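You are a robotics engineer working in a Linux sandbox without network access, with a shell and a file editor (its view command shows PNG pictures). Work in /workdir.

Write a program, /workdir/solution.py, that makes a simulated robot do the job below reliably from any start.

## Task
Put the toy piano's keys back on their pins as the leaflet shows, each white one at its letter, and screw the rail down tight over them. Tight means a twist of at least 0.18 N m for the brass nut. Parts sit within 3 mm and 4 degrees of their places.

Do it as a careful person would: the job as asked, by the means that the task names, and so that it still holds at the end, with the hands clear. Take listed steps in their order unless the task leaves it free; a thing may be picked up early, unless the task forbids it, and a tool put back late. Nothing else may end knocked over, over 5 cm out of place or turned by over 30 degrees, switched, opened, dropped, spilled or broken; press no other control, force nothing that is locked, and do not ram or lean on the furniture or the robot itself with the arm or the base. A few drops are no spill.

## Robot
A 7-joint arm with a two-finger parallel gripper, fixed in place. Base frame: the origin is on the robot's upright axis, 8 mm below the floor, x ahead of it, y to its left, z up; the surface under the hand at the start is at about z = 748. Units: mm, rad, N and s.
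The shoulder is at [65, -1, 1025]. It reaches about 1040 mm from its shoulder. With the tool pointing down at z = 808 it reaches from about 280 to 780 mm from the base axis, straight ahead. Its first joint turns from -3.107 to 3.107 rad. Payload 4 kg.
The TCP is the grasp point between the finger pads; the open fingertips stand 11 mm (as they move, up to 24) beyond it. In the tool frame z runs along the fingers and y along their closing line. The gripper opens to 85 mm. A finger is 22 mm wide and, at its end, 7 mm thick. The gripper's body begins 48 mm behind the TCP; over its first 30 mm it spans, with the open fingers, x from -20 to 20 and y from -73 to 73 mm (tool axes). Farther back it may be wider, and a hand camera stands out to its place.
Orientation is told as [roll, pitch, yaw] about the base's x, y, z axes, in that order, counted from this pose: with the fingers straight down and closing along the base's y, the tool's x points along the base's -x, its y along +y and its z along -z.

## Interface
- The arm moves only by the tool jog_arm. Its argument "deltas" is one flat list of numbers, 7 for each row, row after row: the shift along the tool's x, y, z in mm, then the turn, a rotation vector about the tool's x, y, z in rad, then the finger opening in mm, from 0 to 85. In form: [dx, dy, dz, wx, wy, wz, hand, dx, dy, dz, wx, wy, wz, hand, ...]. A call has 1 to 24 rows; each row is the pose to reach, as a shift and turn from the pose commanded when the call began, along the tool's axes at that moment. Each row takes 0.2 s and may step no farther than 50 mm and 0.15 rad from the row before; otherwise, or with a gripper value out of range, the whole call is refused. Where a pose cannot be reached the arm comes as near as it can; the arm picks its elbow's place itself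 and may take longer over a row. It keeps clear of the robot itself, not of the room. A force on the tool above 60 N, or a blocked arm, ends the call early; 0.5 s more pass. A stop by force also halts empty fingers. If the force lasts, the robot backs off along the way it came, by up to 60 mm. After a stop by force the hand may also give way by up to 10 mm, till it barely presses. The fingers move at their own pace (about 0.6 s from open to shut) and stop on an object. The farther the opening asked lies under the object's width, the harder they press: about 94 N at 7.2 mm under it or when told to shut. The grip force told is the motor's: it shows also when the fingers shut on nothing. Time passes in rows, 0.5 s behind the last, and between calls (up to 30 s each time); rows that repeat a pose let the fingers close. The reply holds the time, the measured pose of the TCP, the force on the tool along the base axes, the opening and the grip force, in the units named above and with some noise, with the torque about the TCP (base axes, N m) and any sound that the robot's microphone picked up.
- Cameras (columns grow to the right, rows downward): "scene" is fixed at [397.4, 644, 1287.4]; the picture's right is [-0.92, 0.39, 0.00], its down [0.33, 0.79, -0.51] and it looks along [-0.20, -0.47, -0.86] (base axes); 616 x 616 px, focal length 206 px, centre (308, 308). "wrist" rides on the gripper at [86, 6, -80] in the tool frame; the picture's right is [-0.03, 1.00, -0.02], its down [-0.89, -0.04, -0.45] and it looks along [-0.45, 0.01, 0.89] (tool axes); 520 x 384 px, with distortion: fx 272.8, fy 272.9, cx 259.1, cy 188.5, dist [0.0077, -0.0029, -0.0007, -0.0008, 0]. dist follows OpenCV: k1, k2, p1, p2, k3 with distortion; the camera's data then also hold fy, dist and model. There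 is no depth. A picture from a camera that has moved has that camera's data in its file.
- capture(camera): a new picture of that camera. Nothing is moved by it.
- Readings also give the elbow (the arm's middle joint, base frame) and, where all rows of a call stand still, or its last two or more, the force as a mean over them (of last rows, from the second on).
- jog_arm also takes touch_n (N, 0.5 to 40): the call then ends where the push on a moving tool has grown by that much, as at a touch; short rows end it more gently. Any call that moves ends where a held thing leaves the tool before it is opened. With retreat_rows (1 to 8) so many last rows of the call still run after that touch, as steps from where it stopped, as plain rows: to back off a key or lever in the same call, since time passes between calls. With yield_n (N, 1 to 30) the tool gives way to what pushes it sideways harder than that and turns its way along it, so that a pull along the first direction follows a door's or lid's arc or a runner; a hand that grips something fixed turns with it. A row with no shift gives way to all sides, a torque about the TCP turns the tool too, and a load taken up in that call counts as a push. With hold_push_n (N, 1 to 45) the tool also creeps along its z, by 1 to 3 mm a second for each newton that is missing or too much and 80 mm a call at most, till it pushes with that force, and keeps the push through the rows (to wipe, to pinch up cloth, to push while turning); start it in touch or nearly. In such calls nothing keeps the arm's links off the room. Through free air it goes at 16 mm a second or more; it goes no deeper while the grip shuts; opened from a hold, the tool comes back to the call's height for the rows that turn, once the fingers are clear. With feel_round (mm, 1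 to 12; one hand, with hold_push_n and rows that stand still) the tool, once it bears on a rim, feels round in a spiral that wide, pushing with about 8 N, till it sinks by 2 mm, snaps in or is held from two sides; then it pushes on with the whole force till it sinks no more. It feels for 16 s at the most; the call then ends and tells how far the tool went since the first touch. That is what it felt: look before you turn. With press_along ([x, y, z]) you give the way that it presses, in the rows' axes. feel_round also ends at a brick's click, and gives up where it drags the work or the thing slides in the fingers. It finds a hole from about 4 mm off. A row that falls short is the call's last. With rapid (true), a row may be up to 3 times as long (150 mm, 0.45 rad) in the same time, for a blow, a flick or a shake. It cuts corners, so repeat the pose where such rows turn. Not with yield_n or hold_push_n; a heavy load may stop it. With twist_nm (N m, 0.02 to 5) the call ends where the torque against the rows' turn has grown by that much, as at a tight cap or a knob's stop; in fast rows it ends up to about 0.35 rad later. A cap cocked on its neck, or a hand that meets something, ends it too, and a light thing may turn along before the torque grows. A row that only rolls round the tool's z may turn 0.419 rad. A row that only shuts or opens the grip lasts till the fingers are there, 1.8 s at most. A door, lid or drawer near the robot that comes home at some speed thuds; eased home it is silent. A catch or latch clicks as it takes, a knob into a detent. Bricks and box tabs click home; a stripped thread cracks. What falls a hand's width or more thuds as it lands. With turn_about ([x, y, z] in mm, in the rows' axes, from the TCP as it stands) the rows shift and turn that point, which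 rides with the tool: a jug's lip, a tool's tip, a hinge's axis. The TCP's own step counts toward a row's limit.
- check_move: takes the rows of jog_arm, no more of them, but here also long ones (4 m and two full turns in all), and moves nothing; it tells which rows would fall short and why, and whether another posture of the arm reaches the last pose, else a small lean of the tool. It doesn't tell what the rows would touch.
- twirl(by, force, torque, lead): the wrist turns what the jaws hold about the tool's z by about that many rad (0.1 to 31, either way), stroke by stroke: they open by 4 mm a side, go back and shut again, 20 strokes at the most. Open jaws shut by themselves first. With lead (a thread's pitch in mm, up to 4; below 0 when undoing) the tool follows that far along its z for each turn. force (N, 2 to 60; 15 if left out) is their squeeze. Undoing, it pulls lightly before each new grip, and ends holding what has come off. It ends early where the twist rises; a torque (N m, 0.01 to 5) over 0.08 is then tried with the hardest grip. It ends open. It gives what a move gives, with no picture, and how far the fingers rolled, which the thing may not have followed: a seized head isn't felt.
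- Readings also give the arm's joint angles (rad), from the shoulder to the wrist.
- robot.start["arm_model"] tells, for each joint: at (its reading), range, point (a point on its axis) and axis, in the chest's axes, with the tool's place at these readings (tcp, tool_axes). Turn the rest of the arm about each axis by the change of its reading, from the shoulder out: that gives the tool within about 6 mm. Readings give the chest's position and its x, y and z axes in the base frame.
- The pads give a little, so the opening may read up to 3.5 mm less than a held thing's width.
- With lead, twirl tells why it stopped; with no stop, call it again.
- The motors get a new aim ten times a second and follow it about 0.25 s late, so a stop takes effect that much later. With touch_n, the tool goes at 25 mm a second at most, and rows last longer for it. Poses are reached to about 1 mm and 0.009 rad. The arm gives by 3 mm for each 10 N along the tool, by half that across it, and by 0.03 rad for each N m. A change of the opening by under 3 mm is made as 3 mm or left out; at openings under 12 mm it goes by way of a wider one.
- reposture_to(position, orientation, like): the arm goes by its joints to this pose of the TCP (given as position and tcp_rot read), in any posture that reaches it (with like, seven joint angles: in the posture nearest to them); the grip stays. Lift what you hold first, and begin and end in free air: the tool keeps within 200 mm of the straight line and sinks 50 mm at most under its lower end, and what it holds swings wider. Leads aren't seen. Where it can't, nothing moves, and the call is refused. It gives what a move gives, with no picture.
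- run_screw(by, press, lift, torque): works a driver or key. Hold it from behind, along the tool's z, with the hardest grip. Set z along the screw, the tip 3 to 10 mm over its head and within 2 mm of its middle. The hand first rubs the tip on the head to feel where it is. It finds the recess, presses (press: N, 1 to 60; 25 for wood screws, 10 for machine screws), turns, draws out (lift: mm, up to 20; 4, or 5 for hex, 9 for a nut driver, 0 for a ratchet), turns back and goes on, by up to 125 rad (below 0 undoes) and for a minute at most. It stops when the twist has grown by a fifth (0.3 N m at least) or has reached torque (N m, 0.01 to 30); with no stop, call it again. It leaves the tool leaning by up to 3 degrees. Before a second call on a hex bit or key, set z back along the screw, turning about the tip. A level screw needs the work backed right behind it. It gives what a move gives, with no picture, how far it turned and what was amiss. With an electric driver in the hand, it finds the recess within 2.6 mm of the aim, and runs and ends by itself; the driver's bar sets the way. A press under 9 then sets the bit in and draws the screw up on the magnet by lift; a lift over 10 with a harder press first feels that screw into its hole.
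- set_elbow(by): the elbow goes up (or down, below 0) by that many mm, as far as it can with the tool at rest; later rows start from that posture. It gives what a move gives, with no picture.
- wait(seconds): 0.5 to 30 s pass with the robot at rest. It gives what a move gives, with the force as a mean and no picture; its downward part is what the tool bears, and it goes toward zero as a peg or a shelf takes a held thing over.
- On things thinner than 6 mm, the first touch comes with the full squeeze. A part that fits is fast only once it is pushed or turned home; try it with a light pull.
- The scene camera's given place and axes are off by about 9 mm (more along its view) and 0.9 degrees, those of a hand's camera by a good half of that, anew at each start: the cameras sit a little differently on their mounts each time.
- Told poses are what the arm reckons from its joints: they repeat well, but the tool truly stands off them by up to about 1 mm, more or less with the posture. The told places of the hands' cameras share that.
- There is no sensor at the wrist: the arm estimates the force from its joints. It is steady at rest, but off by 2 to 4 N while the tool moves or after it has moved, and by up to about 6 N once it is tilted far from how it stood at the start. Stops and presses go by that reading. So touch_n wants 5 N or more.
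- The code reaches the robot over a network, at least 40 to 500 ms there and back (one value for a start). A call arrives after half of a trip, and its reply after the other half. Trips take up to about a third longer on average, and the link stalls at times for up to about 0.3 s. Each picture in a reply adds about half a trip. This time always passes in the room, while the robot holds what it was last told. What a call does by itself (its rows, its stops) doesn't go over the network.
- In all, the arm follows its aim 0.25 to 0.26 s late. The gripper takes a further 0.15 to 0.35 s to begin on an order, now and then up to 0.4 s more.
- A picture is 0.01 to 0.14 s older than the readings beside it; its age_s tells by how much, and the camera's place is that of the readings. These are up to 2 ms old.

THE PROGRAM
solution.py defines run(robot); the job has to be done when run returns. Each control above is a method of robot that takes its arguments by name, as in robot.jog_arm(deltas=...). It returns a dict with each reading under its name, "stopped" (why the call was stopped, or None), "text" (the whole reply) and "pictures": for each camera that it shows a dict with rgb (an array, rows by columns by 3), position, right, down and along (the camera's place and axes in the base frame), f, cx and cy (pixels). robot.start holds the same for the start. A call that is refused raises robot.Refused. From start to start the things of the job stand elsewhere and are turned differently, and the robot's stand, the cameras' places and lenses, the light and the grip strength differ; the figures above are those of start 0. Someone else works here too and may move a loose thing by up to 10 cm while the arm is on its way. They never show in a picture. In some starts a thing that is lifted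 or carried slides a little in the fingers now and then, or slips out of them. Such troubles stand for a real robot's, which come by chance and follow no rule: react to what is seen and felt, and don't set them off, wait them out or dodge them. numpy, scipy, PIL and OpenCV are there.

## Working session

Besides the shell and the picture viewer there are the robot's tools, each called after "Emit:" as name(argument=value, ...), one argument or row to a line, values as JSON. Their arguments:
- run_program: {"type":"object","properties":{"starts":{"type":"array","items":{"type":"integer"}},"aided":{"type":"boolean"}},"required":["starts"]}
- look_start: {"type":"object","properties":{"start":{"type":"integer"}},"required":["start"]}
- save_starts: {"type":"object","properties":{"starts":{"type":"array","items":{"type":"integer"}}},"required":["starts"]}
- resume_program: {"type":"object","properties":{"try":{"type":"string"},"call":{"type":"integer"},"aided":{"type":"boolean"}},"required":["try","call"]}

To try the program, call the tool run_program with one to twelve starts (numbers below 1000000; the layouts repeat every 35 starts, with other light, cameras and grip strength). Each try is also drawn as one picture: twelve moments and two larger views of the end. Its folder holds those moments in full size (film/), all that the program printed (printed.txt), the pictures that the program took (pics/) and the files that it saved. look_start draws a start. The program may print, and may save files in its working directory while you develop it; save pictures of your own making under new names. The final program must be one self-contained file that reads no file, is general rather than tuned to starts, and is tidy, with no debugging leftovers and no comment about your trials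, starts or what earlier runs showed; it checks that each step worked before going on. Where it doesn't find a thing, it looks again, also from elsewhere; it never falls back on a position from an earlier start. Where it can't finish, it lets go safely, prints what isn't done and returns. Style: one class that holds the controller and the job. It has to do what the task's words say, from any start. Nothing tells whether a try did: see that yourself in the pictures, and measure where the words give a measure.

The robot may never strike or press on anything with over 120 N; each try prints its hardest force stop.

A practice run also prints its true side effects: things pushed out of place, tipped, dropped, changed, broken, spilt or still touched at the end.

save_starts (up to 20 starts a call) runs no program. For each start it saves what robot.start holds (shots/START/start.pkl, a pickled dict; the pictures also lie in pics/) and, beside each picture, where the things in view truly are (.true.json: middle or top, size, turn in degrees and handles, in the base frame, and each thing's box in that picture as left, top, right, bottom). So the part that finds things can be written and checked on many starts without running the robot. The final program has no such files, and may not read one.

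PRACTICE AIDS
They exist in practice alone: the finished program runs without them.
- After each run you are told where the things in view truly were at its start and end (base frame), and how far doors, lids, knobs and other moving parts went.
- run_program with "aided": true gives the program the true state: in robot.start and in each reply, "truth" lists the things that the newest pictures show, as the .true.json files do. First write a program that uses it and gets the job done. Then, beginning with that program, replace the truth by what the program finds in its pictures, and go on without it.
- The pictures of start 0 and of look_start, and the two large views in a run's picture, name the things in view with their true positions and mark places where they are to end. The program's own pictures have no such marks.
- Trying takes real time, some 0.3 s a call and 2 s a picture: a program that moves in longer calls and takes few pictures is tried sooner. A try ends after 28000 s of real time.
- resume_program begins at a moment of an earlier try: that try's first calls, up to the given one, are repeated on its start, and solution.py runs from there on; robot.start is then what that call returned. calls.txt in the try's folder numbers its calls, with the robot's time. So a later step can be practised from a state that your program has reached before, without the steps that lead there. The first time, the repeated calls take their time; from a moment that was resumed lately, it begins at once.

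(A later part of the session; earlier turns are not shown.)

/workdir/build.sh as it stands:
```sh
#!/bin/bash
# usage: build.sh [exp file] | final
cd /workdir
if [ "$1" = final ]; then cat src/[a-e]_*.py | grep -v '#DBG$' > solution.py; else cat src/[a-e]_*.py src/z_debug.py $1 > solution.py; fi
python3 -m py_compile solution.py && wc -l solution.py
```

```bash
cd /workdir && sed -n 1,400p src/d_ctrl.py
```

```text
# ---------------------------------------------------------------- the job

def make_seat(name, kind, place, top, yaw=0.0):
    """A part's place in the piano.  top is the height of the pin or stud that it goes over."""
    return SimpleNamespace(name=name, kind=kind, pose=frame(place, yaw * Z), entry=top - place[2])


# The leaflet's steps, in its order.
SEATS = [*(make_seat(f"key {name}", name, (PIN_X[name], 0, 0), PIN_TOP) for name in WHITES),
         *(make_seat(f"key {name}", "black", (PIN_X[name], 0, 0), PIN_TOP) for name in NAMES if "#" in name),
         make_seat("rail", "rail", (0, STUD_Y, KEY_HEIGHT), STUD_TOP, np.pi / 2),
         make_seat("bass nut", "nut", (-STUD_X, STUD_Y, 2 * KEY_HEIGHT), STUD_TOP),
         make_seat("treble nut", "nut", (STUD_X, STUD_Y, 2 * KEY_HEIGHT), STUD_TOP)]
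# Where to look for loose parts, in the piano's frame.
SURVEY = [(-250, 20), (-260, -130), (0, -160), (270, -140), (250, 10), (420, -10)]
FARTHER = [(430, -160), (330, 140), (0, 10), (-330, 140), (-430, -40)]
TIGHT = 0.3
THREAD = 1.0
TOUCH = 10.0


class Unfinished(Exception):
    """The job can't be carried on."""


class Setback(Exception):
    """A step didn't work and has to be begun again."""


class PianoJob:
    """Drives the arm and its cameras through the leaflet's steps."""

    def __init__(self, robot):
        self.robot = robot
        self.read(robot.start)
        self.aim = self.tool
        self.opening = min(85.0, self.reply["opening"])
        self.shoulder = np.array(self.reply["chest position"]) + (60, 0, 0)
        self.bracket = inverse(self.tool) @ make_view(self.picture("wrist")).told
        self.mount = np.eye(4)
        self.case = frame((TABLE_GUESS + 42) * Z)
        self.size = SIZE_GUESS
        self.piano = CASE
        self.board = None
        self.parts = []
        self.held = None
        self.hints = []
        self.snags = []
        self.view = None
        self.todo = list(SEATS)

    def run(self):
        try:
            self.find_case()
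            self.survey()
            while self.todo:
                self.install(self.todo[0])
                self.todo.pop(0)
        except (Unfinished, Setback, self.robot.Refused) as trouble:
            print(f"Stopped: {trouble}. Not done: {', '.join(seat.name for seat in self.todo)}.")
            if self.held:
                with suppress(Setback):
                    self.lay_aside()
        self.move(raised(self.aim, max(0, self.level(130) - self.lowest(self.aim))))

    def install(self, seat):
        """Brings a part to its seat, beginning again after each setback."""
        self.snags = []
        for _ in range(16):
            try:
                if self.held:
                    self.lay_aside()
                self.pick(self.first_to_take(self.find(seat.kind)))
                self.insert(seat)
                break
            except Setback as setback:
                print(f"{seat.name}: {setback}")
        else:
            raise Unfinished(f"the {seat.name} can't be put in")
        if seat.kind == "nut":
            self.tighten(seat)
        self.piano = joined(self.piano, SHAPES[seat.kind], seat.pose)

    # ------------------------------------------------------------ the room

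    def level(self, height):
        """The base frame's z at a height over the key bed."""
        return self.case[2, 3] + height * self.size

    def place_of(self, seat):
        return self.case @ frame(seat.pose[:3, 3] * self.size, seat.pose[:3, :3])

    def off_piano(self, point):
        """How far a point lies outside the piano, seen from above."""
        x, y, _ = carry(inverse(self.case), point) / self.size
        return max(abs(x) - 119, y - 92, -130 - y)

    def ground(self):
        table = [[(-2000, -2000, -200), (2000, 2000, -(BED_HEIGHT + MAT_HEIGHT) * self.size)]]
        return [(self.case, np.array(table))] + ([self.board] if self.board else [])

    def leaflet(self):
        """The room behind the piano in which the leaflet stands."""
        return self.case @ frame((0, 120, -28), -0.42 * X), np.array([[(-270, 0, 0), (270, 200, 330)]])

    def obstacles(self, but=None):
        return [(self.case, np.r_[self.piano.boxes, PINS] * self.size), self.leaflet(),
                *((part.pose, part.boxes) for part in self.parts if part is not but)]

    def skin(self, part):
        return carry(part.pose, SHAPES[part.kind].skin * self.size)

    def lowest(self, tool):
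        """The height of the lowest point of the hand and its load at a pose."""
        points = hand_skin(round(self.opening))
        if self.held:
            points = np.r_[points, self.skin(self.held)]
        return carry(tool, points)[:, 2].min()

    # ------------------------------------------------------------ moving

    def read(self, reply):
        self.reply = reply
        self.tool = frame(reply["position"], Rotation.from_euler("xyz", reply["tcp_rot"]).as_matrix() @ DOWN)
        return reply

    def is_at(self, pose, distance=3.0, angle=0.03):
        off = inverse(pose) @ self.tool
        return norm(off[:3, 3]) < distance and norm(turn_of(off)) < angle

    def follow(self, poses, **options):
        """Leads the tool through poses, one row each.  Returns why it stopped, or None."""
        for first in range(0, len(poses), 24):
            rows = poses[first:first + 24]
            steps = [inverse(self.aim) @ pose for pose in rows]
            deltas = [float(v) for step in steps for v in (*step[:3, 3], *turn_of(step), self.opening)]
            stopped = self.read(self.robot.jog_arm(deltas=deltas, **options))["stopped"]
            # The commanded pose isn't told, so it is reckoned from the rows and the readings.
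            off = inverse(rows[-1]) @ self.tool
            self.aim = frame(rows[-1][:3, 3], turn_of(rows[-1])) @ frame(off[:3, 3] / 2, turn_of(off) / 2)
            if self.held and (self.reply["opening"] < self.held.width - 3 or "left the tool" in (stopped or "")):
                self.part_with()
            if stopped or not self.is_at(rows[-1]):
                self.aim = self.tool
                return stopped or "short"
        return None

    def twist(self, pose):
        """How far the wrist is turned from the middle of its range at a pose."""
        wrist = carry(pose, -310 * Z) - self.shoulder
        upright = frame(turn=unit(np.cross(Z, pose[:3, 2])) * np.arccos(min(1, -pose[2, 2]))) @ pose
        return wrap(heading(upright[:, 0]) - heading(wrist))

    def path(self, goal, stride):
        """Rows straight to a pose, turning the way round that the wrist allows."""
        start, shift = self.aim, goal[:3, 3] - self.aim[:3, 3]
        before, joint = self.twist(start), self.reply["joint angles"][6]
        if abs(before) > 1.5 and abs(joint) > 1.5 and before * joint < 0:
            before -= np.sign(before) * 2 * np.pi
        axis = np.cross(start[:3, 2], goal[:3, 2])
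        lean = unit(axis) * np.arctan2(norm(axis), start[:3, 2] @ goal[:3, 2])
        spin = turn_of(inverse(frame(turn=lean) @ start) @ goal)[2]
        after = before - spin + wrap(self.twist(goal) - before + spin)
        if abs(after) > max(np.pi + 0.15, abs(before) + 0.1):
            spin += np.sign(after) * 2 * np.pi
        count = int(max(norm(shift) / stride, np.hypot(spin, norm(lean)) / 0.13)) + 1
        shares = np.arange(1, count + 1) / count
        if count > 2 and stride > 20:
            shares = np.r_[shares - 0.5 / count, 1]
        return [frame(start[:3, 3] + u * shift, u * lean) @ frame(turn=start[:3, :3]) @ frame(turn=u * spin * Z)
                for u in shares]

    def move(self, goal, opening=None, stride=45.0, rest=0, **options):
        """Goes straight to a pose.  Returns why it stopped, or None."""
        if opening is not None:
            self.opening = opening
        holding, poses = self.held, self.path(goal, stride)
        stopped = self.follow(poses + poses[-1:] * rest, **options)
        if holding and not self.held:
            raise Setback("it slipped out of the fingers")
        return stopped

    def travel(self, goal, opening=None):
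        """Goes to a pose in free air, by way of a height at which nothing is in the way."""
        if not self.is_at(goal, 20, 0.2):
            safe = max([self.level(STUD_TOP), *(self.skin(part)[:, 2].max() for part in self.parts)]) + 12
            if self.lowest(self.aim) < safe - 2:
                self.move(raised(self.aim, safe - self.lowest(self.aim)))
            over = raised(goal, max(0, safe - self.lowest(goal)))
            if self.move(over, opening, rest=1) and self.move(over, rest=1):
                self.unwind(over)
        if not self.is_at(goal, 1.5, 0.015) or opening not in (None, self.opening):
            self.move(goal, opening, rest=1)

    def unwind(self, goal):
        """Reaches a pose by changing the arm's posture, where a straight move fell short."""
        self.move(raised(self.aim, max(0, self.level(170) - self.lowest(self.aim))))
        over = self.within_reach(raised(goal, max(0, self.level(170) - self.lowest(goal))), goal[:3, 3])
        like = [heading(over[:3, 3] - self.shoulder), 0.6, 0, 1.5, 0, 1.0, np.clip(self.twist(over), -2.9, 2.9)]
        angles = Rotation.from_matrix(over[:3, :3] @ DOWN).as_euler("xyz")
        print('unwind', self.reply["joint angles"], like)  #DBG
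        try:
            self.read(self.robot.reposture_to(position=over[:3, 3].tolist(), orientation=angles.tolist(),
                                              like=[float(angle) for angle in like]))
        except self.robot.Refused as refusal:
            print(f"No other posture: {refusal}")
        self.aim = self.tool
        self.move(goal, rest=1)

    def within_reach(self, pose, pivot):
        """The pose, leaning about the pivot as far as the arm's length asks for."""
        outward = unit((pivot - self.shoulder) * (1, 1, 0))
        for _ in range(40):
            span = norm(carry(pose, [-310 * Z, -390 * Z]) - self.shoulder)
            if span.min() > 270 and span.max() < 722:
                break
            pose = swung(pose, pivot, 0.02 * np.sign(span[0] - 500) * np.cross(outward, Z))
        return pose

    def grip(self, opening):
        self.move(self.aim, opening, rest=1)

    def feel(self, goal):
        """Goes slowly to a pose.  Returns how far short of it something stopped the tool."""
        for _ in range(2):
            calm = np.array(self.reply["force"])
            if not self.move(goal, stride=5, touch_n=TOUCH) or norm(self.reply["force"] - calm) > 0.6 * TOUCH:
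                break
        return norm(self.tool[:3, 3] - goal[:3, 3])

    # ------------------------------------------------------------ looking

    def picture(self, camera):
        return self.robot.capture(camera=camera)["pictures"][camera]

    def snap(self):
        view = self.view = make_view(self.picture("wrist"))
        view.pose = view.told @ self.mount
        view.tool = view.told @ inverse(self.bracket)
        view.blinds = [(view.tool, grown(hand_boxes(self.reply["opening"])[:-1], 1.0))]
        return view

    def look(self, target, distance, yaw, slant=0.0):
        """A picture of target from the side yaw, slant off the vertical."""
        camera = self.bracket @ self.mount
        sight = camera[:3, :3] @ unit(np.array([0, -0.12, 1]))
        lean = -np.arctan2(sight[0], sight[2]) - slant
        pose = frame(target, yaw * Z) @ frame(turn=np.pi * X) @ frame(turn=lean * Y)
        return self.look_from(self.within_reach(pose @ frame(-distance * sight - camera[:3, 3]), target))

    def look_from(self, pose, opening=None):
        while self.board and hand_room(pose, 85, [self.leaflet()]) < 10:
            pose = frame(-10 * self.case[:3, 1]) @ pose
        self.travel(pose, opening)
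        return self.snap()

    def find_case(self):
        """Finds the case and calibrates the hand camera on it."""
        height = self.case[2, 3]
        guess, _ = spot_case(make_view(self.picture("scene")), (200, 0, height), 750, self.size)
        spots = [guess[:3, 3]] + [np.array([560 * np.cos(a), 560 * np.sin(a), height]) for a in (0.8, 0, -0.8, 1.5)]
        for spot in spots:
            for _ in range(2):
                view = self.look(spot, 420, heading(spot))
                case, score = spot_case(view, spot, 400, self.size)
                spot, off = case[:3, 3], norm(case[:3, 3] - spot)
                if score < 0.1 or off < 90:
                    break
            if score > 0.2 and self.measure_case(view, raised(case, -12)):
                return
        raise Unfinished("the piano is not to be seen")

    def measure_case(self, overview, guess):
        case, share = align_case(overview, CASE, guess, self.size)
        if share < 0.65:
            return False
        views, poses = [overview], [case]
        back = heading(case[:, 1])
        for distance, side, slant in ((240, 1.5, 0.6), (230, 1.1, -0.1), (230, -1.1, -0.1), (240, -1.5, 0.6),
                                      (215, 0, 0.35)):
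            view = self.look(carry(case, (0, -30, 0)), distance, back + side, slant)
            pose, share = align_case(view, CASE, case, self.size)
            if share > 0.7:
                views.append(view)
                poses.append(pose)
        if len(views) < 5:
            return False
        *result, share = calibrate(views, poses, self.size, self.mount)
        print('calib', len(views), round(share, 2), round(result[1], 3), result[0][:3,3], result[2][:3,3], turn_of(result[2])*1000)  #DBG
        if share > 0.8:
            self.case, self.size, self.mount = result
        return share > 0.8

    def track_case(self, view, blinds):
        """The piano's pose in a close picture.  It is followed if it has shifted."""
        case, share = fit_pose([view], self.piano, self.case, self.size, (2, 2, 0.1, 2e-4, 2e-4, 0.01),
                               (5, 3, 2, 1.5), blinds)
        print('   case', show(inverse(self.case) @ case), round(share, 2))  #DBG
        if share < 0.6:
            for slant in (0, 0.3):
                view = self.look(self.case[:3, 3], 380, heading(self.case[:, 1]), slant)
                guess, _ = spot_case(view, self.case[:3, 3] + 12 * Z, 350, self.size)
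                case, share = align_case(view, self.piano, raised(guess, -12), self.size)
                if share > 0.6:
                    break
            else:
                raise Unfinished("the piano is no longer to be seen")
        self.case = frame((*case[:2, 3], self.case[2, 3]), heading(case[:, 0]) * Z)

    def survey(self):
        """Looks round the piano for the loose parts and the outline of the mat."""
        views = [self.look(carry(self.case, (x, y, 0)), 330, heading(self.case[:, 1])) for x, y in SURVEY]
        self.board = find_board(views, raised(self.case, -BED_HEIGHT * self.size), self.size)
        for view in views:
            self.observe(view)
        print('board', show(inverse(self.case) @ self.board[0]), self.board[1][0, 1], sorted((p.kind, round(float(p.score), 2)) for p in self.parts))  #DBG

    def observe(self, view):
        """Brings what is known of the loose parts up to date with a picture."""
        kept, confirmed = [], []
        for part in self.parts:
            blinds = self.obstacles(but=part)
            if norm(part.middle - view.pose[:3, 3]) > 420 or share_in_sight(view, part, self.size, blinds) < 0.75:
                kept.append(part)
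                continue
            spread = FLAT if part.flat else SNUG if part.sure else (4, 4, 2, 0.04, 0.04, 0.04)
            seen = fit_part([view], part.kind, part.pose, self.size, spread, blinds=blinds)
            if seen.score < min(0.66, 0.8 * part.score):
                self.hints.append((part.kind, part.middle))
                continue
            kept.append(part if part.sure and not part.flat else self.settled(seen, blinds))
            if seen.score > 0.85 or kept[-1] is part:
                confirmed.append(seen)
        fresh = upright_parts(view, self.level(-5), self.size,
                              lambda point: self.off_piano(point) > 0 and self.is_vacant(point, confirmed))
        kept += [self.settled(part) for part in fresh if part.score > 0.7]
        self.parts = weeded([part for part in kept if self.is_possible(part, [], 20)], self.size, view)

    def is_vacant(self, point, parts):
        """Whether a point lies in the working area, and on none of the parts."""
        x, y, _ = carry(inverse(self.case), point)
        return (abs(x) < 600 and -330 < y < (160 if abs(x) < 200 else 260)
                and room(point[None], [(part.pose, part.boxes) for part in parts]) > 5)

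    def settled(self, part, blinds=()):
        """The part as it stands flat on the mat or the table, if its picture bears that out."""
        shape, ray = SHAPES[part.kind], part.middle - part.view.pose[:3, 3]
        for ground in (-BED_HEIGHT, -BED_HEIGHT - MAT_HEIGHT):
            middle = part.middle + ray * (self.level(ground + shape.middle[2]) - part.middle[2]) / ray[2]
            pose = frame(middle, heading(part.pose[:, 0]) * Z) @ frame(-shape.middle * self.size)
            borne = room(np.array([[*middle[:2], self.level(ground - 3)]]), self.ground()) < -2
            if part.pose[2, 2] > 0.96 and borne and room(carry(pose, shape.skin * self.size), self.ground()) > -2:
                flat = fit_part([part.view], part.kind, pose, self.size, FLAT, blinds=blinds)
                if flat.score > part.score - 0.08:
                    flat.flat = flat.sure = True
                    return flat
        return part

    def known(self, kind):
        return [part for part in self.parts if part.kind == kind]

    def forget(self, part):
        self.parts = [other for other in self.parts if other is not part]

    def find(self, kind):
        """The loose part of a kind that is to go in next.  It is looked for first where one was last known."""
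        needed = sum(seat.kind == kind for seat in self.todo)
        spots = [np.r_[point[:2], self.level(0)] for name, point in self.hints if name == kind][::-1][:3]
        for side in (0, 1.3):
            if spots and sum(part.sure for part in self.known(kind)) < needed:
                self.search(kind, needed, spots, side, 0.68)
        self.hints = [hint for hint in self.hints if hint[0] != kind]
        for side, least in ((0, 0.68), (1.3, 0.63), (-1.3, 0.57)):
            if not self.known(kind):
                self.search(kind, 1, spots[:1] + [carry(self.case, (x, y, 0)) for x, y in SURVEY + FARTHER], side, least)
        if not self.known(kind):
            raise Unfinished(f"a part ({kind}) is not to be found")
        return min(self.known(kind), key=lambda part: self.best_grip(part).cost - 10 * part.score - 2 * part.flat
                   - 100 * (self.off_piano(part.middle) < 0))

    def search(self, kind, count, spots, side, least):
        """Looks at the spots till count parts of a kind are known, however they lie."""
        def done():
            return sum(part.sure for part in self.known(kind)) >= count

        views = []
        for spot in spots:
            views.append(self.look(spot, 300, heading(self.case[:, 1]) + side))
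            self.observe(views[-1])
            for part in self.known(kind):
                if not part.sure and not done():
                    self.examine(part, least)
            if done():
                return
        guesses = [part for view in views for part in self.guesses(view, kind, view.pose[:3, 3], 400)]
        for guess in weeded(guesses, self.size)[:2 + len(views) // 2]:
            if not done() and self.is_possible(guess, self.parts, 20):
                self.examine(guess, least)
```

```bash
cd /workdir && sed -n 400,775p src/d_ctrl.py; cat src/z_debug.py src/exp6.py; cat tmp/dbg.sh tmp/ed.py
```

```text
                self.examine(guess, least)

    def guesses(self, view, kind, spot, radius):
        """Where near a spot a picture may show a part of a kind that isn't known, on the ground or the piano."""
        parts = []
        for height, low, high in ((-13, 0, 1000), (22, -1000, 30)):
            parts += tumbled_parts(view, kind, self.level(height), self.size,
                                   lambda point: norm((point - spot)[:2]) < radius
                                   and low < self.off_piano(point) < high and self.is_vacant(point, self.parts))
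        return ranked(part for part in parts if self.is_possible(part, self.parts, 12))

    def is_possible(self, part, others, slack):
        """Whether a part lies neither deep in the ground or the case nor in the others or a seated part."""
        seated = [make_part(seat.kind, self.place_of(seat), self.size) for seat in SEATS[:-len(self.todo)]]
        return (room(self.skin(part)[::5], [*self.ground(), (self.case, CASE.boxes * self.size)]) > -slack
                and not any(clash(part, other, self.size) for other in others + seated))

    def examine(self, guess, least):
        """Looks at a guessed part from three sides and takes note of what the pictures agree on."""
        def best_of(guesses):
            rivals = [seat.kind for seat in self.todo if seat.kind in WHITES and not self.known(seat.kind)]
            parts = triangulated(guesses, views, self.size, self.obstacles(), rivals)
            return next((part for part in parts if self.is_possible(part, self.parts, 3.5)), None)

        self.forget(guess)
        outward = heading(guess.middle - self.shoulder)
        views = [self.look(guess.middle, 215, outward + side, 0.5) for side in (-1.9, 1.9, 0)]
        best = best_of([guess])
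        if not best or best.score < 0.82:
            best = best_of([guess] + [part for view in views
                                      for part in self.guesses(view, guess.kind, guess.middle, 60)[:10]])
        print('examine', guess.kind, guess.middle.round(), round(guess.score, 2), best and (best.kind, round(best.score, 2), best.middle.round(), best.pose[2, :3]))  #DBG
        if best and best.score > least:
            best.sure = True
            self.parts.append(self.settled(best, self.obstacles()) if best.pose[2, 2] > 0.998 else best)

    # ------------------------------------------------------------ picking up

    def holds(self, part):
        """The ways to hold a part as it lies, in its own frame: (cost, point, closing, approach, width)."""
        up, kind = part.pose[2, :3], part.kind
        stem, head = SHAPES[kind].boxes[[0, -1]]
        if kind == "nut":
            axis, middle = Z if up[2] > -0.2 else -Z, (COLLAR_HEIGHT + NUT_HEIGHT) / 2 * Z
            closings = [np.array([np.cos(a), np.sin(a), 0]) for a in np.arange(24) * np.pi / 12]
            if up[2] > 0.95:
                return [(cost, height * Z, way, -Z, 26) for way in closings for cost, height in ((0, 4.5), (2, 9))]
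            if up[2] < -0.95:
                return [(cost - 3 * slant, height * Z, way, Z + slant * np.cross(Z, way), 26)
                        for way in closings for slant in (0, 0.8) for cost, height in ((3, 11), (4, 6))]
            closing = unit(np.cross(up, Z))
            return [(share + 1 + height / 3, middle + height * unit(axis + share * up), side * closing, -axis - share * up, 26)
                    for side in (1, -1) for share in (0, 0.5, 1, 2, 6) for height in (-4.5, -1.5)]
        if kind == "rail":
            stations = [(0.03 * abs(y - 20), y) for y in (20, 5, 35, -15, 55, -35)]
        elif kind == "black":
            stations = [(0, -29), (0.2, -23), (0.2, -36), (0.5, -44), (1, -52), (3, -62), (3, 24), (5, 36), (8, 8)]
        else:
            stations = [(0, -37), (0.2, -29), (0.3, -47), (0.6, -20), (1.5, -76), (3, 20), (4, 32), (4.5, -92),
                        (8, -8), (8, 6), (9, -106)]
        holds = []
        for cost, y in stations:
            left, right = (head if kind in WHITES and y < SHOULDER else stem)[:, 0]
            if abs(up[0]) < 0.75:
                face = Z * np.sign(up[2])
                height = KEY_HEIGHT / 2 + 2.5 * face[2] * (kind != "rail")
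                holds += [(cost + 2 * share + 7 * (side < 0), ((left + right) / 2, y, height), side * face[2] * X,
                           -unit(face + share * up), right - left)
                          for side in (1, -1) for share in ((0,) if abs(up[1]) < 0.2 else (0, 1))]
                if kind == "black" and y < -20 and up[2] > 0:
                    holds.append((cost + 6, (0, y, KEY_HEIGHT + 2.5), X, -Z, 11.4))
            elif kind != "black":
                x = right - 6 if up[0] > 0 else left + 6
                cost = 0.03 * abs(y + 76) + 3 * (y > SHOULDER) if kind in WHITES else cost
                holds += [(cost, (x, y, KEY_HEIGHT / 2), side * Z, -np.sign(up[0]) * X, KEY_HEIGHT) for side in (1, -1)]
            elif y < -20:
                holds += [(cost + 6, (0, y, SHARP_HEIGHT / 2), side * Z, -up, SHARP_HEIGHT) for side in (1, -1)]
        if kind == "black" and abs(up[0]) >= 0.75:
            corner = np.array([np.sign(up[0]), 0, 1])
            holds += [(0, (2 * corner[0], -35, 24.2), side * Y, -unit(corner), 52) for side in (1, -1)]
        return holds

    def best_grip(self, part):
        """The tool's pose and opening for taking a part, with the most room and the least trouble."""
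        obstacles = [(pose, boxes) for pose, boxes in self.obstacles(but=part) + self.ground()
                     if box_distance(part.middle[None], pose, boxes)[0] < 200]
        grips = []
        for cost, point, closing, approach, width in self.holds(part):
            point, width = np.multiply(point, self.size), width * self.size
            square = part.pose @ grip_pose(point, closing, approach, width)
            tool = self.within_reach(square, carry(part.pose, point))
            lean = norm(tool[:3, 2] - square[:3, 2])
            cost += 8 * lean + 60 * max(0, 0.68 + tool[2, 2])
            cost += abs(self.twist(tool)) * (0.5 if part.kind == "nut" else 0.1)
            cost += 6 * sum(norm((snag - tool)[:3, 3]) < 12 and abs(snag[:, 1] @ tool[:, 1]) > 0.8 for snag in self.snags)
            grips.append(SimpleNamespace(tool=tool, width=width, cost=cost))
        best = None
        for grip in sorted(grips, key=lambda grip: grip.cost):
            for penalty, play in ((0, 16), (0.7, 10), (2, 6)):
                if best and grip.cost + penalty > best.cost:
                    break
                free = hand_room(grip.tool, grip.width + play, obstacles)
                cost = grip.cost + penalty + 1.5 * max(0, 3 - free) + 15 * (free < 0.3)
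                if best is None or cost < best.cost:
                    best = SimpleNamespace(**{**vars(grip), "cost": cost}, opening=grip.width + play, free=free)
        return best

    def first_to_take(self, part):
        """The part itself, or a neighbour that leaves the fingers no room round it."""
        if self.best_grip(part).free > 0:
            return part
        near = [other for other in self.parts if room(self.skin(part), [(other.pose, other.boxes)]) < 12]
        return min(near, key=lambda other: self.best_grip(other).cost)

    def facing(self, part):
        """The rail with its frame turned so that the wrist need not twist far; other parts as they are."""
        if part.kind == "rail" and (part.middle - self.shoulder) @ part.pose[:3, 1] < 0:
            part.pose = part.pose @ frame(turn=np.pi * Z)
        return part

    def close_in(self, part):
        """Takes a close look at a part, following it if it has been moved.  Returns it as seen."""
        for _ in range(4):
            before = self.facing(part)
            if part.flat:
                grip = self.best_grip(part)
                self.observe(self.look_from(grip.tool @ frame(-80 * Z), grip.opening + 10))
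            elif not part.sure or part.view is not self.view:
                self.examine(part, min(0.66, part.score - 0.05))
            near = [other for other in self.known(part.kind) if other.view is self.view]
            part = min(near, key=lambda other: norm(other.middle - before.middle), default=None)
            if part is None or norm(part.middle - before.middle) > 130:
                self.forget(before)
                self.hints.append((before.kind, before.middle))
                raise Setback("it is no longer where it was")
            if part.sure and (not part.flat or before.flat and norm(part.middle - before.middle) < 12):
                break
        if part.kind == "rail" and part.pose[:3, 1] @ before.pose[:3, 1] < 0:
            part.pose = part.pose @ frame(turn=np.pi * Z)
        return part

    def pick(self, part):
        part = self.close_in(part)
        grip = self.best_grip(part)
        print(part.kind, 'pick', round(part.score, 2), show(inverse(self.case) @ part.pose)[:3], 'flat' if part.flat else part.pose[2, :3], 'cost', round(grip.cost, 1), 'free', round(grip.free, 1), (inverse(part.pose) @ grip.tool)[:3, 3].round(), 't', self.reply['clock'])  #DBG
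        over, ready = grip.tool @ frame(-80 * Z), grip.tool @ frame(-30 * Z)
        if not self.is_at(over, 15, 0.15):
            self.travel(over, grip.opening)
        self.move(ready, grip.opening, stride=20, rest=1)
        if not self.is_at(ready, 4, 0.06) or self.feel(grip.tool) > 2.5:
            self.snags.append(grip.tool)
            self.move(over)
            raise Setback("the fingers didn't get round it")
        self.grip(grip.width - 6.5)
        if not -3.5 < self.reply["opening"] - grip.width < 3:
            self.snags.append(grip.tool)
            self.grip(min(85, max(grip.opening, self.reply["opening"] + 4)))
            self.move(over)
            raise Setback("the fingers didn't close on it")
        self.forget(part)
        miss = (inverse(grip.tool) @ self.tool)[:3, 3] * (1, 0, 1)
        self.held = SimpleNamespace(kind=part.kind, pose=frame(-miss) @ inverse(grip.tool) @ part.pose,
                                    width=self.reply["opening"])
        if part.flat:
            seen = self.measure_hold(lattice(90, 0.5 * self.tool[:3, 0]), [0])
            if seen.score < 0.6 or norm(seen.middle - part.middle) > 5:
                self.snags.append(grip.tool)
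                self.release()
                raise Setback("it has shifted under the fingers")
        self.move(raised(self.aim, 35), stride=18)

    # ------------------------------------------------------------ putting down

    def measure_hold(self, shifts, pitches):
        """Takes a picture and measures in it how the part sits in the fingers, given how it may have moved."""
        view, held = self.snap(), self.held
        pivot = carry(view.tool, (tip_reach(held.width) - 3) * Z)
        part = gripped_part(view, held.kind, view.tool @ held.pose, self.size, pivot, shifts, pitches,
                            [(self.case, self.piano.boxes * self.size)])
        print('   held', show(inverse(held.pose) @ inverse(view.tool) @ part.pose), round(part.score, 2))  #DBG
        if part.score > 0.6:
            held.pose = inverse(view.tool) @ part.pose
        return part

    def check_hold(self):
        """Sees whether the carried part has slid, and returns it as it now hangs."""
        before, nut = self.held.pose, self.held.kind == "nut"
        ahead, _, down = self.tool[:3, :3].T
        part = self.measure_hold(lattice(18, 0.5 * ahead, 0.35 * down) + 2 * down,
                                 [0] if nut else np.sinh(np.arange(-12, 13) / 6) / 6)
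        # One picture can't tell which way a round nut has slid.
        if part.score < 0.6 or nut and norm((self.held.pose - before)[:3, 3]) > 1.8:
            raise Setback("it has slid in the fingers")
        return part

    def part_with(self):
        """Notes where the held part has left the hand."""
        self.hints.append((self.held.kind, carry(self.tool @ self.held.pose, SHAPES[self.held.kind].middle)))
        self.held = None

    def release(self):
        opening = self.held.width + 6
        self.part_with()
        self.grip(opening)
        self.move(self.aim @ frame(-55 * Z), stride=20, rest=1)

    def lay_aside(self):
        """Sets the held part down on a free spot of the mat, as nearly upright as the hand can."""
        held, shape = self.held, SHAPES[self.held.kind]
        tool, skin = inverse(held.pose), shape.skin * self.size
        slant = np.arccos(np.clip(-tool[2, 2], -1, 1))
        axis = unit(np.cross(Z, tool[:3, 2]))
        if slant > 2.3:
            axis = tool[:3, 1] if held.kind == "nut" else Y * np.sign(axis[1] + 1e-6)
        leans = [frame(turn=angle * axis) for angle in sorted(np.arange(-157, 158) / 50, key=abs)]
        lean = next(lean for lean in leans if (lean @ tool)[2, 2] < -np.cos(1.0)
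                    and carry(lean @ tool, hand_skin(round(held.width + 6)))[:, 2].min() > carry(lean, skin)[:, 2].min() - 2
                    or lean is leans[-1])
        lean = frame(-carry(lean, shape.middle * self.size) * (1, 1, 0) - carry(lean, skin)[:, 2].min() * Z) @ lean
        margin = 14 if lean[2, 2] > 0.98 else 28
        regrip = frame(-shape.middle * (1, 1, 0)) @ grip_pose(np.array([0, -33 * (held.kind != "nut"), 11]), X, -Z, 13)
        mat, ((_, corner),) = self.board
        obstacles, options = self.obstacles(), []
        for x, y, _ in lattice(25, 15 * X, 15 * Y):
            if min(corner[:2] - np.abs([x, y])) < 35 or self.off_piano(carry(mat, (x, y, 0))) < 30:
                continue
            for yaw in np.arange(12) * np.pi / 6:
                spot = mat @ frame((x, y, 0), yaw * Z)
                goal = spot @ lean @ tool
                options.append((norm((goal - self.tool)[:3, 3]) / 100 + abs(self.twist(goal)), spot, goal))
        best = (np.inf, None)
        for cost, spot, goal in sorted(options, key=lambda option: option[0]):
            points = carry(spot @ lean, skin[::7])
            for penalty in (lambda: max(0, margin + (np.abs(carry(inverse(mat), points)) - corner)[:, :2].max()),
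                            lambda: 30 * max(0, 1 - room(points, obstacles) / margin) ** 2,
                            lambda: 50 * (self.within_reach(goal, goal[:3, 3]) is not goal),
                            lambda: 4 * max(0, 8 - hand_room(goal, held.width + 6, obstacles)),
                            lambda: 2 * max(0, 5 - hand_room(spot @ regrip, 26, obstacles))):
                cost += penalty() if cost < best[0] else 0
            best = min(best, (cost, goal), key=lambda option: option[0])
        print('lay aside', round(best[0], 1), show(inverse(self.case) @ best[1] @ held.pose)[:3], 'lean', np.degrees(np.arccos([lean[2, 2], -best[1][2, 2]])).round())  #DBG
        self.travel(raised(best[1], 30))
        self.feel(best[1])
        self.release()

    def tool_for(self, seat):
        """The tool's pose at which the held part is in its seat."""
        place, tool = self.place_of(seat), inverse(self.held.pose)
        if seat.kind == "nut":
            place = place @ frame(turn=(np.pi / 2 - heading(tool[:, 0])) * Z)
        if seat.kind == "rail" and place[:3, 1] @ (self.tool @ self.held.pose)[:3, 1] < 0:
            place = place @ frame(turn=np.pi * Z)
        return place @ tool

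    def release_height(self, seat):
        """How far over its seat the part has to be let go, for the fingers to stay clear."""
        goal = self.tool_for(seat)
        camera_at_hole = seat.kind in ("nut", "rail") or self.held.pose[0, 1] > 0
        if self.held.kind == seat.kind and goal[2, 2] < -0.9 and camera_at_hole:
            for height in np.arange(0.5, 11):
                if hand_room(raised(goal, height), self.held.width + 6, self.obstacles()[:1]) > 0.8:
                    return height
        raise Setback("it has to be taken another way")

    def line_up(self, seat):
        """Brings the held part just over its pin or studs, going by pictures that show both."""
        entry = seat.entry * self.size
        self.release_height(seat)
        self.travel(raised(self.tool_for(seat), entry + 16))
        for attempt in range(4):
            part = self.check_hold()
            self.track_case(part.view, [(part.pose, grown(part.boxes, 1.0))])
            self.release_height(seat)
            over = raised(self.tool_for(seat), entry + 4)
            if attempt > 0 and self.is_at(over, 2.5, 0.025):
                break
            self.travel(over)
        holes = carry(self.held.pose, np.array([-Y, Y]) * STUD_X * self.size * (seat.kind == "rail"))
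        for _ in range(4):
            if norm((carry(self.tool, holes) - carry(over, holes))[:, :2]).max() < 0.6:
                break
            self.move(over)

    def lower(self, seat):
        """Lowers the held part over its pin or studs, as far as the fingers can go."""
        for attempt, nudge in enumerate(((0, 0), (0, 0), (0, 1.2), (0, -1.2), (1.2, 0), (-1.2, 0))):
            self.line_up(seat)
            # A nut only slides over the stud's plain end; the other parts go all the way down.
            low = max(self.release_height(seat), 6.5 * (seat.kind == "nut"))
            shift = frame(self.case[:3, :2] @ nudge)
            if any(nudge):
                self.move(shift @ self.aim)
            over = self.aim
            self.feel(shift @ raised(self.tool_for(seat), low))
            height = (self.tool - self.tool_for(seat))[2, 3]
            print('   down', round(height, 1), low, self.reply['force'])  #DBG
            if height < low + 2.5 or attempt > 0 and height < seat.entry / 2:
                return
            self.move(raised(over, 6), stride=10)
        raise Setback("it doesn't go on")

    def insert(self, seat):
        """Puts the held part on its pin or studs, lets go, and makes sure that it sits there."""
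        goal = self.tool_for(seat)
        try:
            self.lower(seat)
            self.release()
        except Setback:
            # What slips out right over its seat may have fallen into it.
            if self.held or norm((self.tool - goal)[:2, 3]) > 8:
                raise
            self.move(raised(goal, 70), rest=1)
        height, share = self.seen_in(seat, self.snap())
        if seat.kind == "nut" and share < 0.6:
            raise Setback("it isn't on its stud")
        if seat.kind != "nut" and (share < 0.85 or height > 2) and not self.feels_home(seat):
            raise Setback("it isn't down in its place")
        self.hints.pop()

    def seen_in(self, seat, view):
        """How far a part's highest end stands over its seat in a picture, and how sure that is."""
        place, shape = self.place_of(seat), SHAPES[seat.kind]
        fits = [fit_pose([view], shape, raised(place, height), self.size, (0.3, 0.3, 3, 0.04, 0.02, 0.01), (3, 2, 1.5),
                         [(self.case, self.piano.boxes * self.size)]) for height in (0, 3, 6, 9)]
        pose, share = max(fits, key=lambda fit: fit[1])
        off = inverse(place) @ pose
        print('   seated', show(off), round(share, 2))  #DBG
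        return carry(off, shape.boxes[0] * Y * self.size)[:, 2].max(), share * (norm(off[:2, 3]) < 3)

    def feels_home(self, seat):
        """Presses lightly on a part with the shut fingers.  Tells whether its top is as high as it should be."""
        place, top = self.place_of(seat), SHAPES[seat.kind].boxes[:, 1, 2].max()
        heights = []
        for y in {"rail": (-80, 80), "black": (-21, -45), "nut": (0,)}.get(seat.kind, (-19, -85)):
            goal = grip_pose(carry(place, np.array([0, y, top]) * self.size), self.case[:3, 0], -Z, 0)
            if heights and seat.kind != "rail":
                self.move(raised(goal, 15 + max(0, heights[0])))
            else:
                self.travel(raised(goal, 35), 0.0)
            self.feel(raised(goal, -7))
            heights.append((self.tool - goal)[2, 3])
            self.move(raised(self.aim, 15))
        print('   felt', np.round(heights, 1))  #DBG
        return np.abs(heights).max() < 2.2

    def twirl(self, seat, by):
        """Turns the nut on its stud by some rad or till it stops.  Returns why it stopped, or None."""
        width = 2 * NUT_RADIUS * self.size
        hold = grip_pose(4 * Z, X, -Z, width)
        self.track_case(self.look_from(raised(self.place_of(seat) @ hold, 58), width + 8), [])
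        goal = raised(self.place_of(seat) @ hold, np.clip(self.seen_in(seat, self.view)[0], 0, 7))
        self.move(raised(goal, 20), stride=20, rest=1)
        self.feel(goal)
        stopped, way = None, float(np.sign(by))
        while not stopped and by * way > 0.5:
            self.read(self.robot.twirl(by=way * min(31, abs(by)), torque=TIGHT, lead=way * THREAD))
            stopped, by = self.reply["stopped"], by - way * max(1.0, abs(self.reply["fingers rolled"]))
            print('   twirl', stopped, self.reply.get('fingers rolled'), show(inverse(self.place_of(seat)) @ self.tool)[:3])  #DBG
        self.aim = self.tool
        self.grip(width + 12)
        self.move(raised(self.aim, 30), stride=15)
        return stopped

    def tighten(self, seat):
        """Runs a nut down its stud till the twist and its height show that it is tight on the rail."""
        for _ in range(4):
            tight = "torque asked" in (self.twirl(seat, 90) or "")
            if tight and self.feels_home(seat):
                return
            if tight:
                self.twirl(seat, -12)
        raise Unfinished(f"the {seat.name} doesn't get tight")


def run(robot):
    PianoJob(robot).run()

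import pickle, time, traceback
np.set_printoptions(precision=2, suppress=True, linewidth=200)
def show(p): return np.r_[p[:3, 3], np.degrees(turn_of(p))].round(1)
def experiment(job): job.run()
_print, _dbg = print, open('dbg.txt', 'w')
def print(*a):
    _print(*a, file=_dbg, flush=True)
    if len(a) == 1: _print(str(a[0])[:90])
class Spy:
    def __init__(s, robot):
        s._r = robot; s.start = robot.start; s.Refused = robot.Refused; s.log = []; s.last = robot.start; s.txt = open('replies.txt', 'w'); s.n = 0
    def __getattr__(s, name):
        f = getattr(s._r, name)
        def call(**kw):
            r = f(**kw)
            if name == 'capture':
                p = dict(r['pictures'][kw['camera']])
                p['png'] = cv2.imencode('.png', p.pop('rgb'))[1]
                s.log.append(dict(cam=kw['camera'], pic=p, truth=r.get('truth'), opening=s.last['opening'], clock=s.last['clock'],
                                  tag='/'.join(x.name for x in traceback.extract_stack()[-7:-2]),
                                  state={k: getattr(getattr(s, '__dict__').get('job'), k, None) for k in ('mount', 'case', 'size', 'bracket', 'board')}))
            elif 'position' in r: s.last = r
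            s.n += 1
            where = '/'.join(x.name for x in traceback.extract_stack()[-6:-1])
            if name == 'capture': s.txt.write(f"{s.n} PIC {len(s.log) - 1} {where}\n")
            else:
                kw = {k: (len(v) // 7, np.round(v[-7:], 2).tolist()) if k == 'deltas' else v for k, v in kw.items()}
                s.txt.write(f"{s.n} {name} {where} {kw} -> " + ' '.join(f"{k}={v}" for k, v in r.items() if k not in ('text', 'truth', 'pictures', 'chest position', 'chest axes')) + (' TEXT ' + r['text'][r['text'].find('chest axes') + 60:][:700].replace('\n', ' | ') if name != 'jog_arm' or 'hold_push_n' in kw else '') + '\n')
            s.txt.flush()
            return r
        return call
def run(robot):
    spy = Spy(robot); t0 = time.time()
    job = spy.job = PianoJob(spy)
    try:
        experiment(job)
    finally:
        pickle.dump(spy.log, open('log.pkl', 'wb'))
        _print('real', round(time.time() - t0), 'cpu', round(time.process_time()), 'pics', len(spy.log))
def experiment(job):
    job.tighten = lambda seat: None
    n = [0]; old = job.snap
    def snap():
        n[0] += 1
        if n[0] > 165: raise Unfinished('too many pictures')
        return old()
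    job.snap = snap
    job.run()
#!/bin/bash
sed 's/np.float64//g; s/array//g; s/  */ /g' /workdir/runs/$1/dbg.txt | cut -c1-130
import sys
def sub(f,a,b):
    f='/workdir/src/'+f; s=open(f).read()
    assert s.count(a)==1,(f,s.count(a),a[:70]); open(f,'w').write(s.replace(a,b))
def between(f,a,z,b):
    f='/workdir/src/'+f; s=open(f).read()
    assert s.count(a)==1,(f,s.count(a),a[:70]); i=s.index(a); j=s.index(z,i+1) if z else len(s); open(f,'w').write(s[:i]+b+s[j:])
A,B,C,D,ZD='a_geom.py','b_vision.py','c_parts.py','d_ctrl.py','z_debug.py'
```

```bash
cd /workdir && ./build.sh src/exp6.py
```

```text
1579 solution.py
```

Emit:
run_program(
  starts=[1,3,12],
  aided=true,
)

```text
start 1: the program ran to its end; ended at 616 s after 426 calls; force stops 0; side effects: none; picture: runs/015_start1/film.png
truly, at the start (base frame, mm): white piano key middle [670.0, 242.0, 762.0], turned 122.0 degrees; black piano key middle [189.0, 407.0, 767.0], turned 10.0 degrees; white piano key middle [558.0, 272.0, 762.0], turned -51.0 degrees; black piano key middle [117.0, 421.0, 767.0], turned 133.0 degrees; white piano key middle [599.0, 230.0, 762.0], turned 127.0 degrees; white piano key middle [185.0, 569.0, 762.0], turned 157.0 degrees; black piano key middle [60.0, 470.0, 767.0], turned -166.0 degrees; white piano key middle [233.0, 562.0, 762.0], turned 161.0 degrees; black piano key middle [419.0, 187.0, 767.0], turned -54.0 degrees; white piano key middle [527.0, 303.0, 762.0], turned -49.0 degrees; black piano key middle [465.0, 139.0, 767.0], turned 93.0 degrees; white piano key middle [131.0, 622.0, 762.0], turned 158.0 degrees; white piano key middle [266.0, 512.0, 762.0], turned -40.0 degrees; stop rail middle [260.0, 247.0, 762.0], turned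 146.0 degrees; brass nut middle [735.0, 234.0, 751.0], turned 58.0 degrees; brass nut middle [666.0, 104.0, 751.0], turned -106.0 degrees
truly, at the end (base frame, mm): white piano key middle [303.0, 419.0, 779.0], turned -38.0 degrees; black piano key middle [325.0, 431.0, 785.0], turned -39.0 degrees; white piano key middle [322.0, 405.0, 779.0], turned -39.0 degrees; black piano key middle [346.0, 414.0, 785.0], turned -37.0 degrees; white piano key middle [339.0, 391.0, 779.0], turned -38.0 degrees; white piano key middle [357.0, 377.0, 779.0], turned -38.0 degrees; black piano key middle [420.0, 357.0, 785.0], turned -38.0 degrees; white piano key middle [376.0, 363.0, 779.0], turned -38.0 degrees; black piano key middle [399.0, 373.0, 785.0], turned -39.0 degrees; white piano key middle [394.0, 348.0, 779.0], turned -39.0 degrees; black piano key middle [378.0, 389.0, 785.0], turned -38.0 degrees; white piano key middle [412.0, 335.0, 779.0], turned -38.0 degrees; white piano key middle [430.0, 320.0, 779.0], turned -38.0 degrees; stop rail middle [404.0, 418.0, 798.0], turned 142.0 degrees; brass nut middle [322.0, 482.0, 820.0], turned 125.0 degrees; brass nut middle [487.0, 353.0, 820.0], turned -65.0 degrees
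key E: the fingers didn't close on it
treble nut: it slipped out of the fingers
real 979 cpu 35 pics 101

start 3: the program ran to its end; ended at 542 s after 369 calls; force stops 0; side effects: none; picture: runs/015_start3/film.png
truly, at the start (base frame, mm): white piano key middle [298.0, 672.0, 751.0], turned -35.0 degrees; black piano key middle [248.0, 466.0, 756.0], turned -35.0 degrees; white piano key middle [356.0, 586.0, 751.0], turned -52.0 degrees; black piano key middle [234.0, 498.0, 756.0], turned -35.0 degrees; white piano key middle [586.0, 291.0, 751.0], turned 126.0 degrees; white piano key middle [672.0, 212.0, 751.0], turned -73.0 degrees; black piano key middle [183.0, 533.0, 756.0], turned -56.0 degrees; white piano key middle [386.0, 534.0, 751.0], turned -59.0 degrees; black piano key middle [478.0, 198.0, 756.0], turned -71.0 degrees; white piano key middle [630.0, 261.0, 751.0], turned 126.0 degrees; black piano key middle [491.0, 134.0, 756.0], turned -100.0 degrees; white piano key middle [740.0, 190.0, 751.0], turned -74.0 degrees; white piano key middle [340.0, 632.0, 751.0], turned 138.0 degrees; stop rail middle [344.0, 295.0, 751.0], turned 138.0 degrees; brass nut middle [505.0, 54.0, 749.0], turned 9.0 degrees; brass nut middle [739.0, 99.0, 740.0], turned 107.0 degrees
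truly, at the end (base frame, mm): white piano key middle [394.0, 444.0, 768.0], turned -51.0 degrees; black piano key middle [494.0, 356.0, 774.0], turned -51.0 degrees; white piano key middle [408.0, 426.0, 768.0], turned -51.0 degrees; black piano key middle [477.0, 376.0, 774.0], turned -52.0 degrees; white piano key middle [423.0, 408.0, 768.0], turned -51.0 degrees; white piano key middle [438.0, 389.0, 768.0], turned -52.0 degrees; black piano key middle [417.0, 451.0, 774.0], turned -51.0 degrees; white piano key middle [452.0, 371.0, 768.0], turned -51.0 degrees; black piano key middle [461.0, 397.0, 774.0], turned -52.0 degrees; white piano key middle [467.0, 353.0, 768.0], turned -51.0 degrees; black piano key middle [435.0, 429.0, 774.0], turned -51.0 degrees; white piano key middle [482.0, 335.0, 768.0], turned -51.0 degrees; white piano key middle [496.0, 317.0, 768.0], turned -51.0 degrees; stop rail middle [493.0, 418.0, 787.0], turned 129.0 degrees; brass nut middle [559.0, 336.0, 810.0], turned 46.0 degrees; brass nut middle [426.0, 501.0, 810.0], turned 131.0 degrees
key E: it slipped out of the fingers
key high C: the fingers didn't close on it
key high C: it is no longer where it was
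real 843 cpu 47 pics 104

start 12: the program ran to its end; ended at 618 s after 416 calls; force stops 0; side effects: none; picture: runs/015_start12/film.png
truly, at the start (base frame, mm): white piano key middle [543.0, 268.0, 755.0], turned -43.0 degrees; black piano key middle [159.0, 369.0, 761.0], turned -74.0 degrees; white piano key middle [158.0, 593.0, 755.0], turned -42.0 degrees; black piano key middle [135.0, 400.0, 761.0], turned -55.0 degrees; white piano key middle [271.0, 477.0, 755.0], turned 144.0 degrees; white piano key middle [247.0, 545.0, 755.0], turned 125.0 degrees; black piano key middle [78.0, 453.0, 761.0], turned -87.0 degrees; white piano key middle [606.0, 196.0, 755.0], turned 147.0 degrees; black piano key middle [415.0, 157.0, 761.0], turned 144.0 degrees; white piano key middle [681.0, 92.0, 746.0], turned -27.0 degrees; black piano key middle [468.0, 97.0, 761.0], turned 113.0 degrees; white piano key middle [186.0, 568.0, 755.0], turned 143.0 degrees; white piano key middle [574.0, 237.0, 755.0], turned -46.0 degrees; stop rail middle [261.0, 241.0, 755.0], turned 138.0 degrees; brass nut middle [600.0, 6.0, 745.0], turned 128.0 degrees; brass nut middle [517.0, 84.0, 754.0], turned 117.0 degrees
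truly, at the end (base frame, mm): white piano key middle [310.0, 397.0, 773.0], turned -41.0 degrees; black piano key middle [401.0, 346.0, 778.0], turned -42.0 degrees; white piano key middle [327.0, 382.0, 773.0], turned -41.0 degrees; black piano key middle [421.0, 329.0, 778.0], turned -42.0 degrees; white piano key middle [344.0, 367.0, 773.0], turned -41.0 degrees; white piano key middle [361.0, 353.0, 773.0], turned -41.0 degrees; black piano key middle [382.0, 363.0, 778.0], turned -42.0 degrees; white piano key middle [378.0, 337.0, 773.0], turned -41.0 degrees; black piano key middle [352.0, 390.0, 778.0], turned -42.0 degrees; white piano key middle [395.0, 322.0, 773.0], turned -41.0 degrees; black piano key middle [331.0, 408.0, 778.0], turned -42.0 degrees; white piano key middle [412.0, 308.0, 773.0], turned -41.0 degrees; white piano key middle [429.0, 292.0, 773.0], turned -41.0 degrees; stop rail middle [409.0, 390.0, 791.0], turned 139.0 degrees; brass nut middle [486.0, 321.0, 812.0], turned -178.0 degrees; brass nut middle [331.0, 458.0, 812.0], turned 154.0 degrees
real 998 cpu 31 pics 99
```

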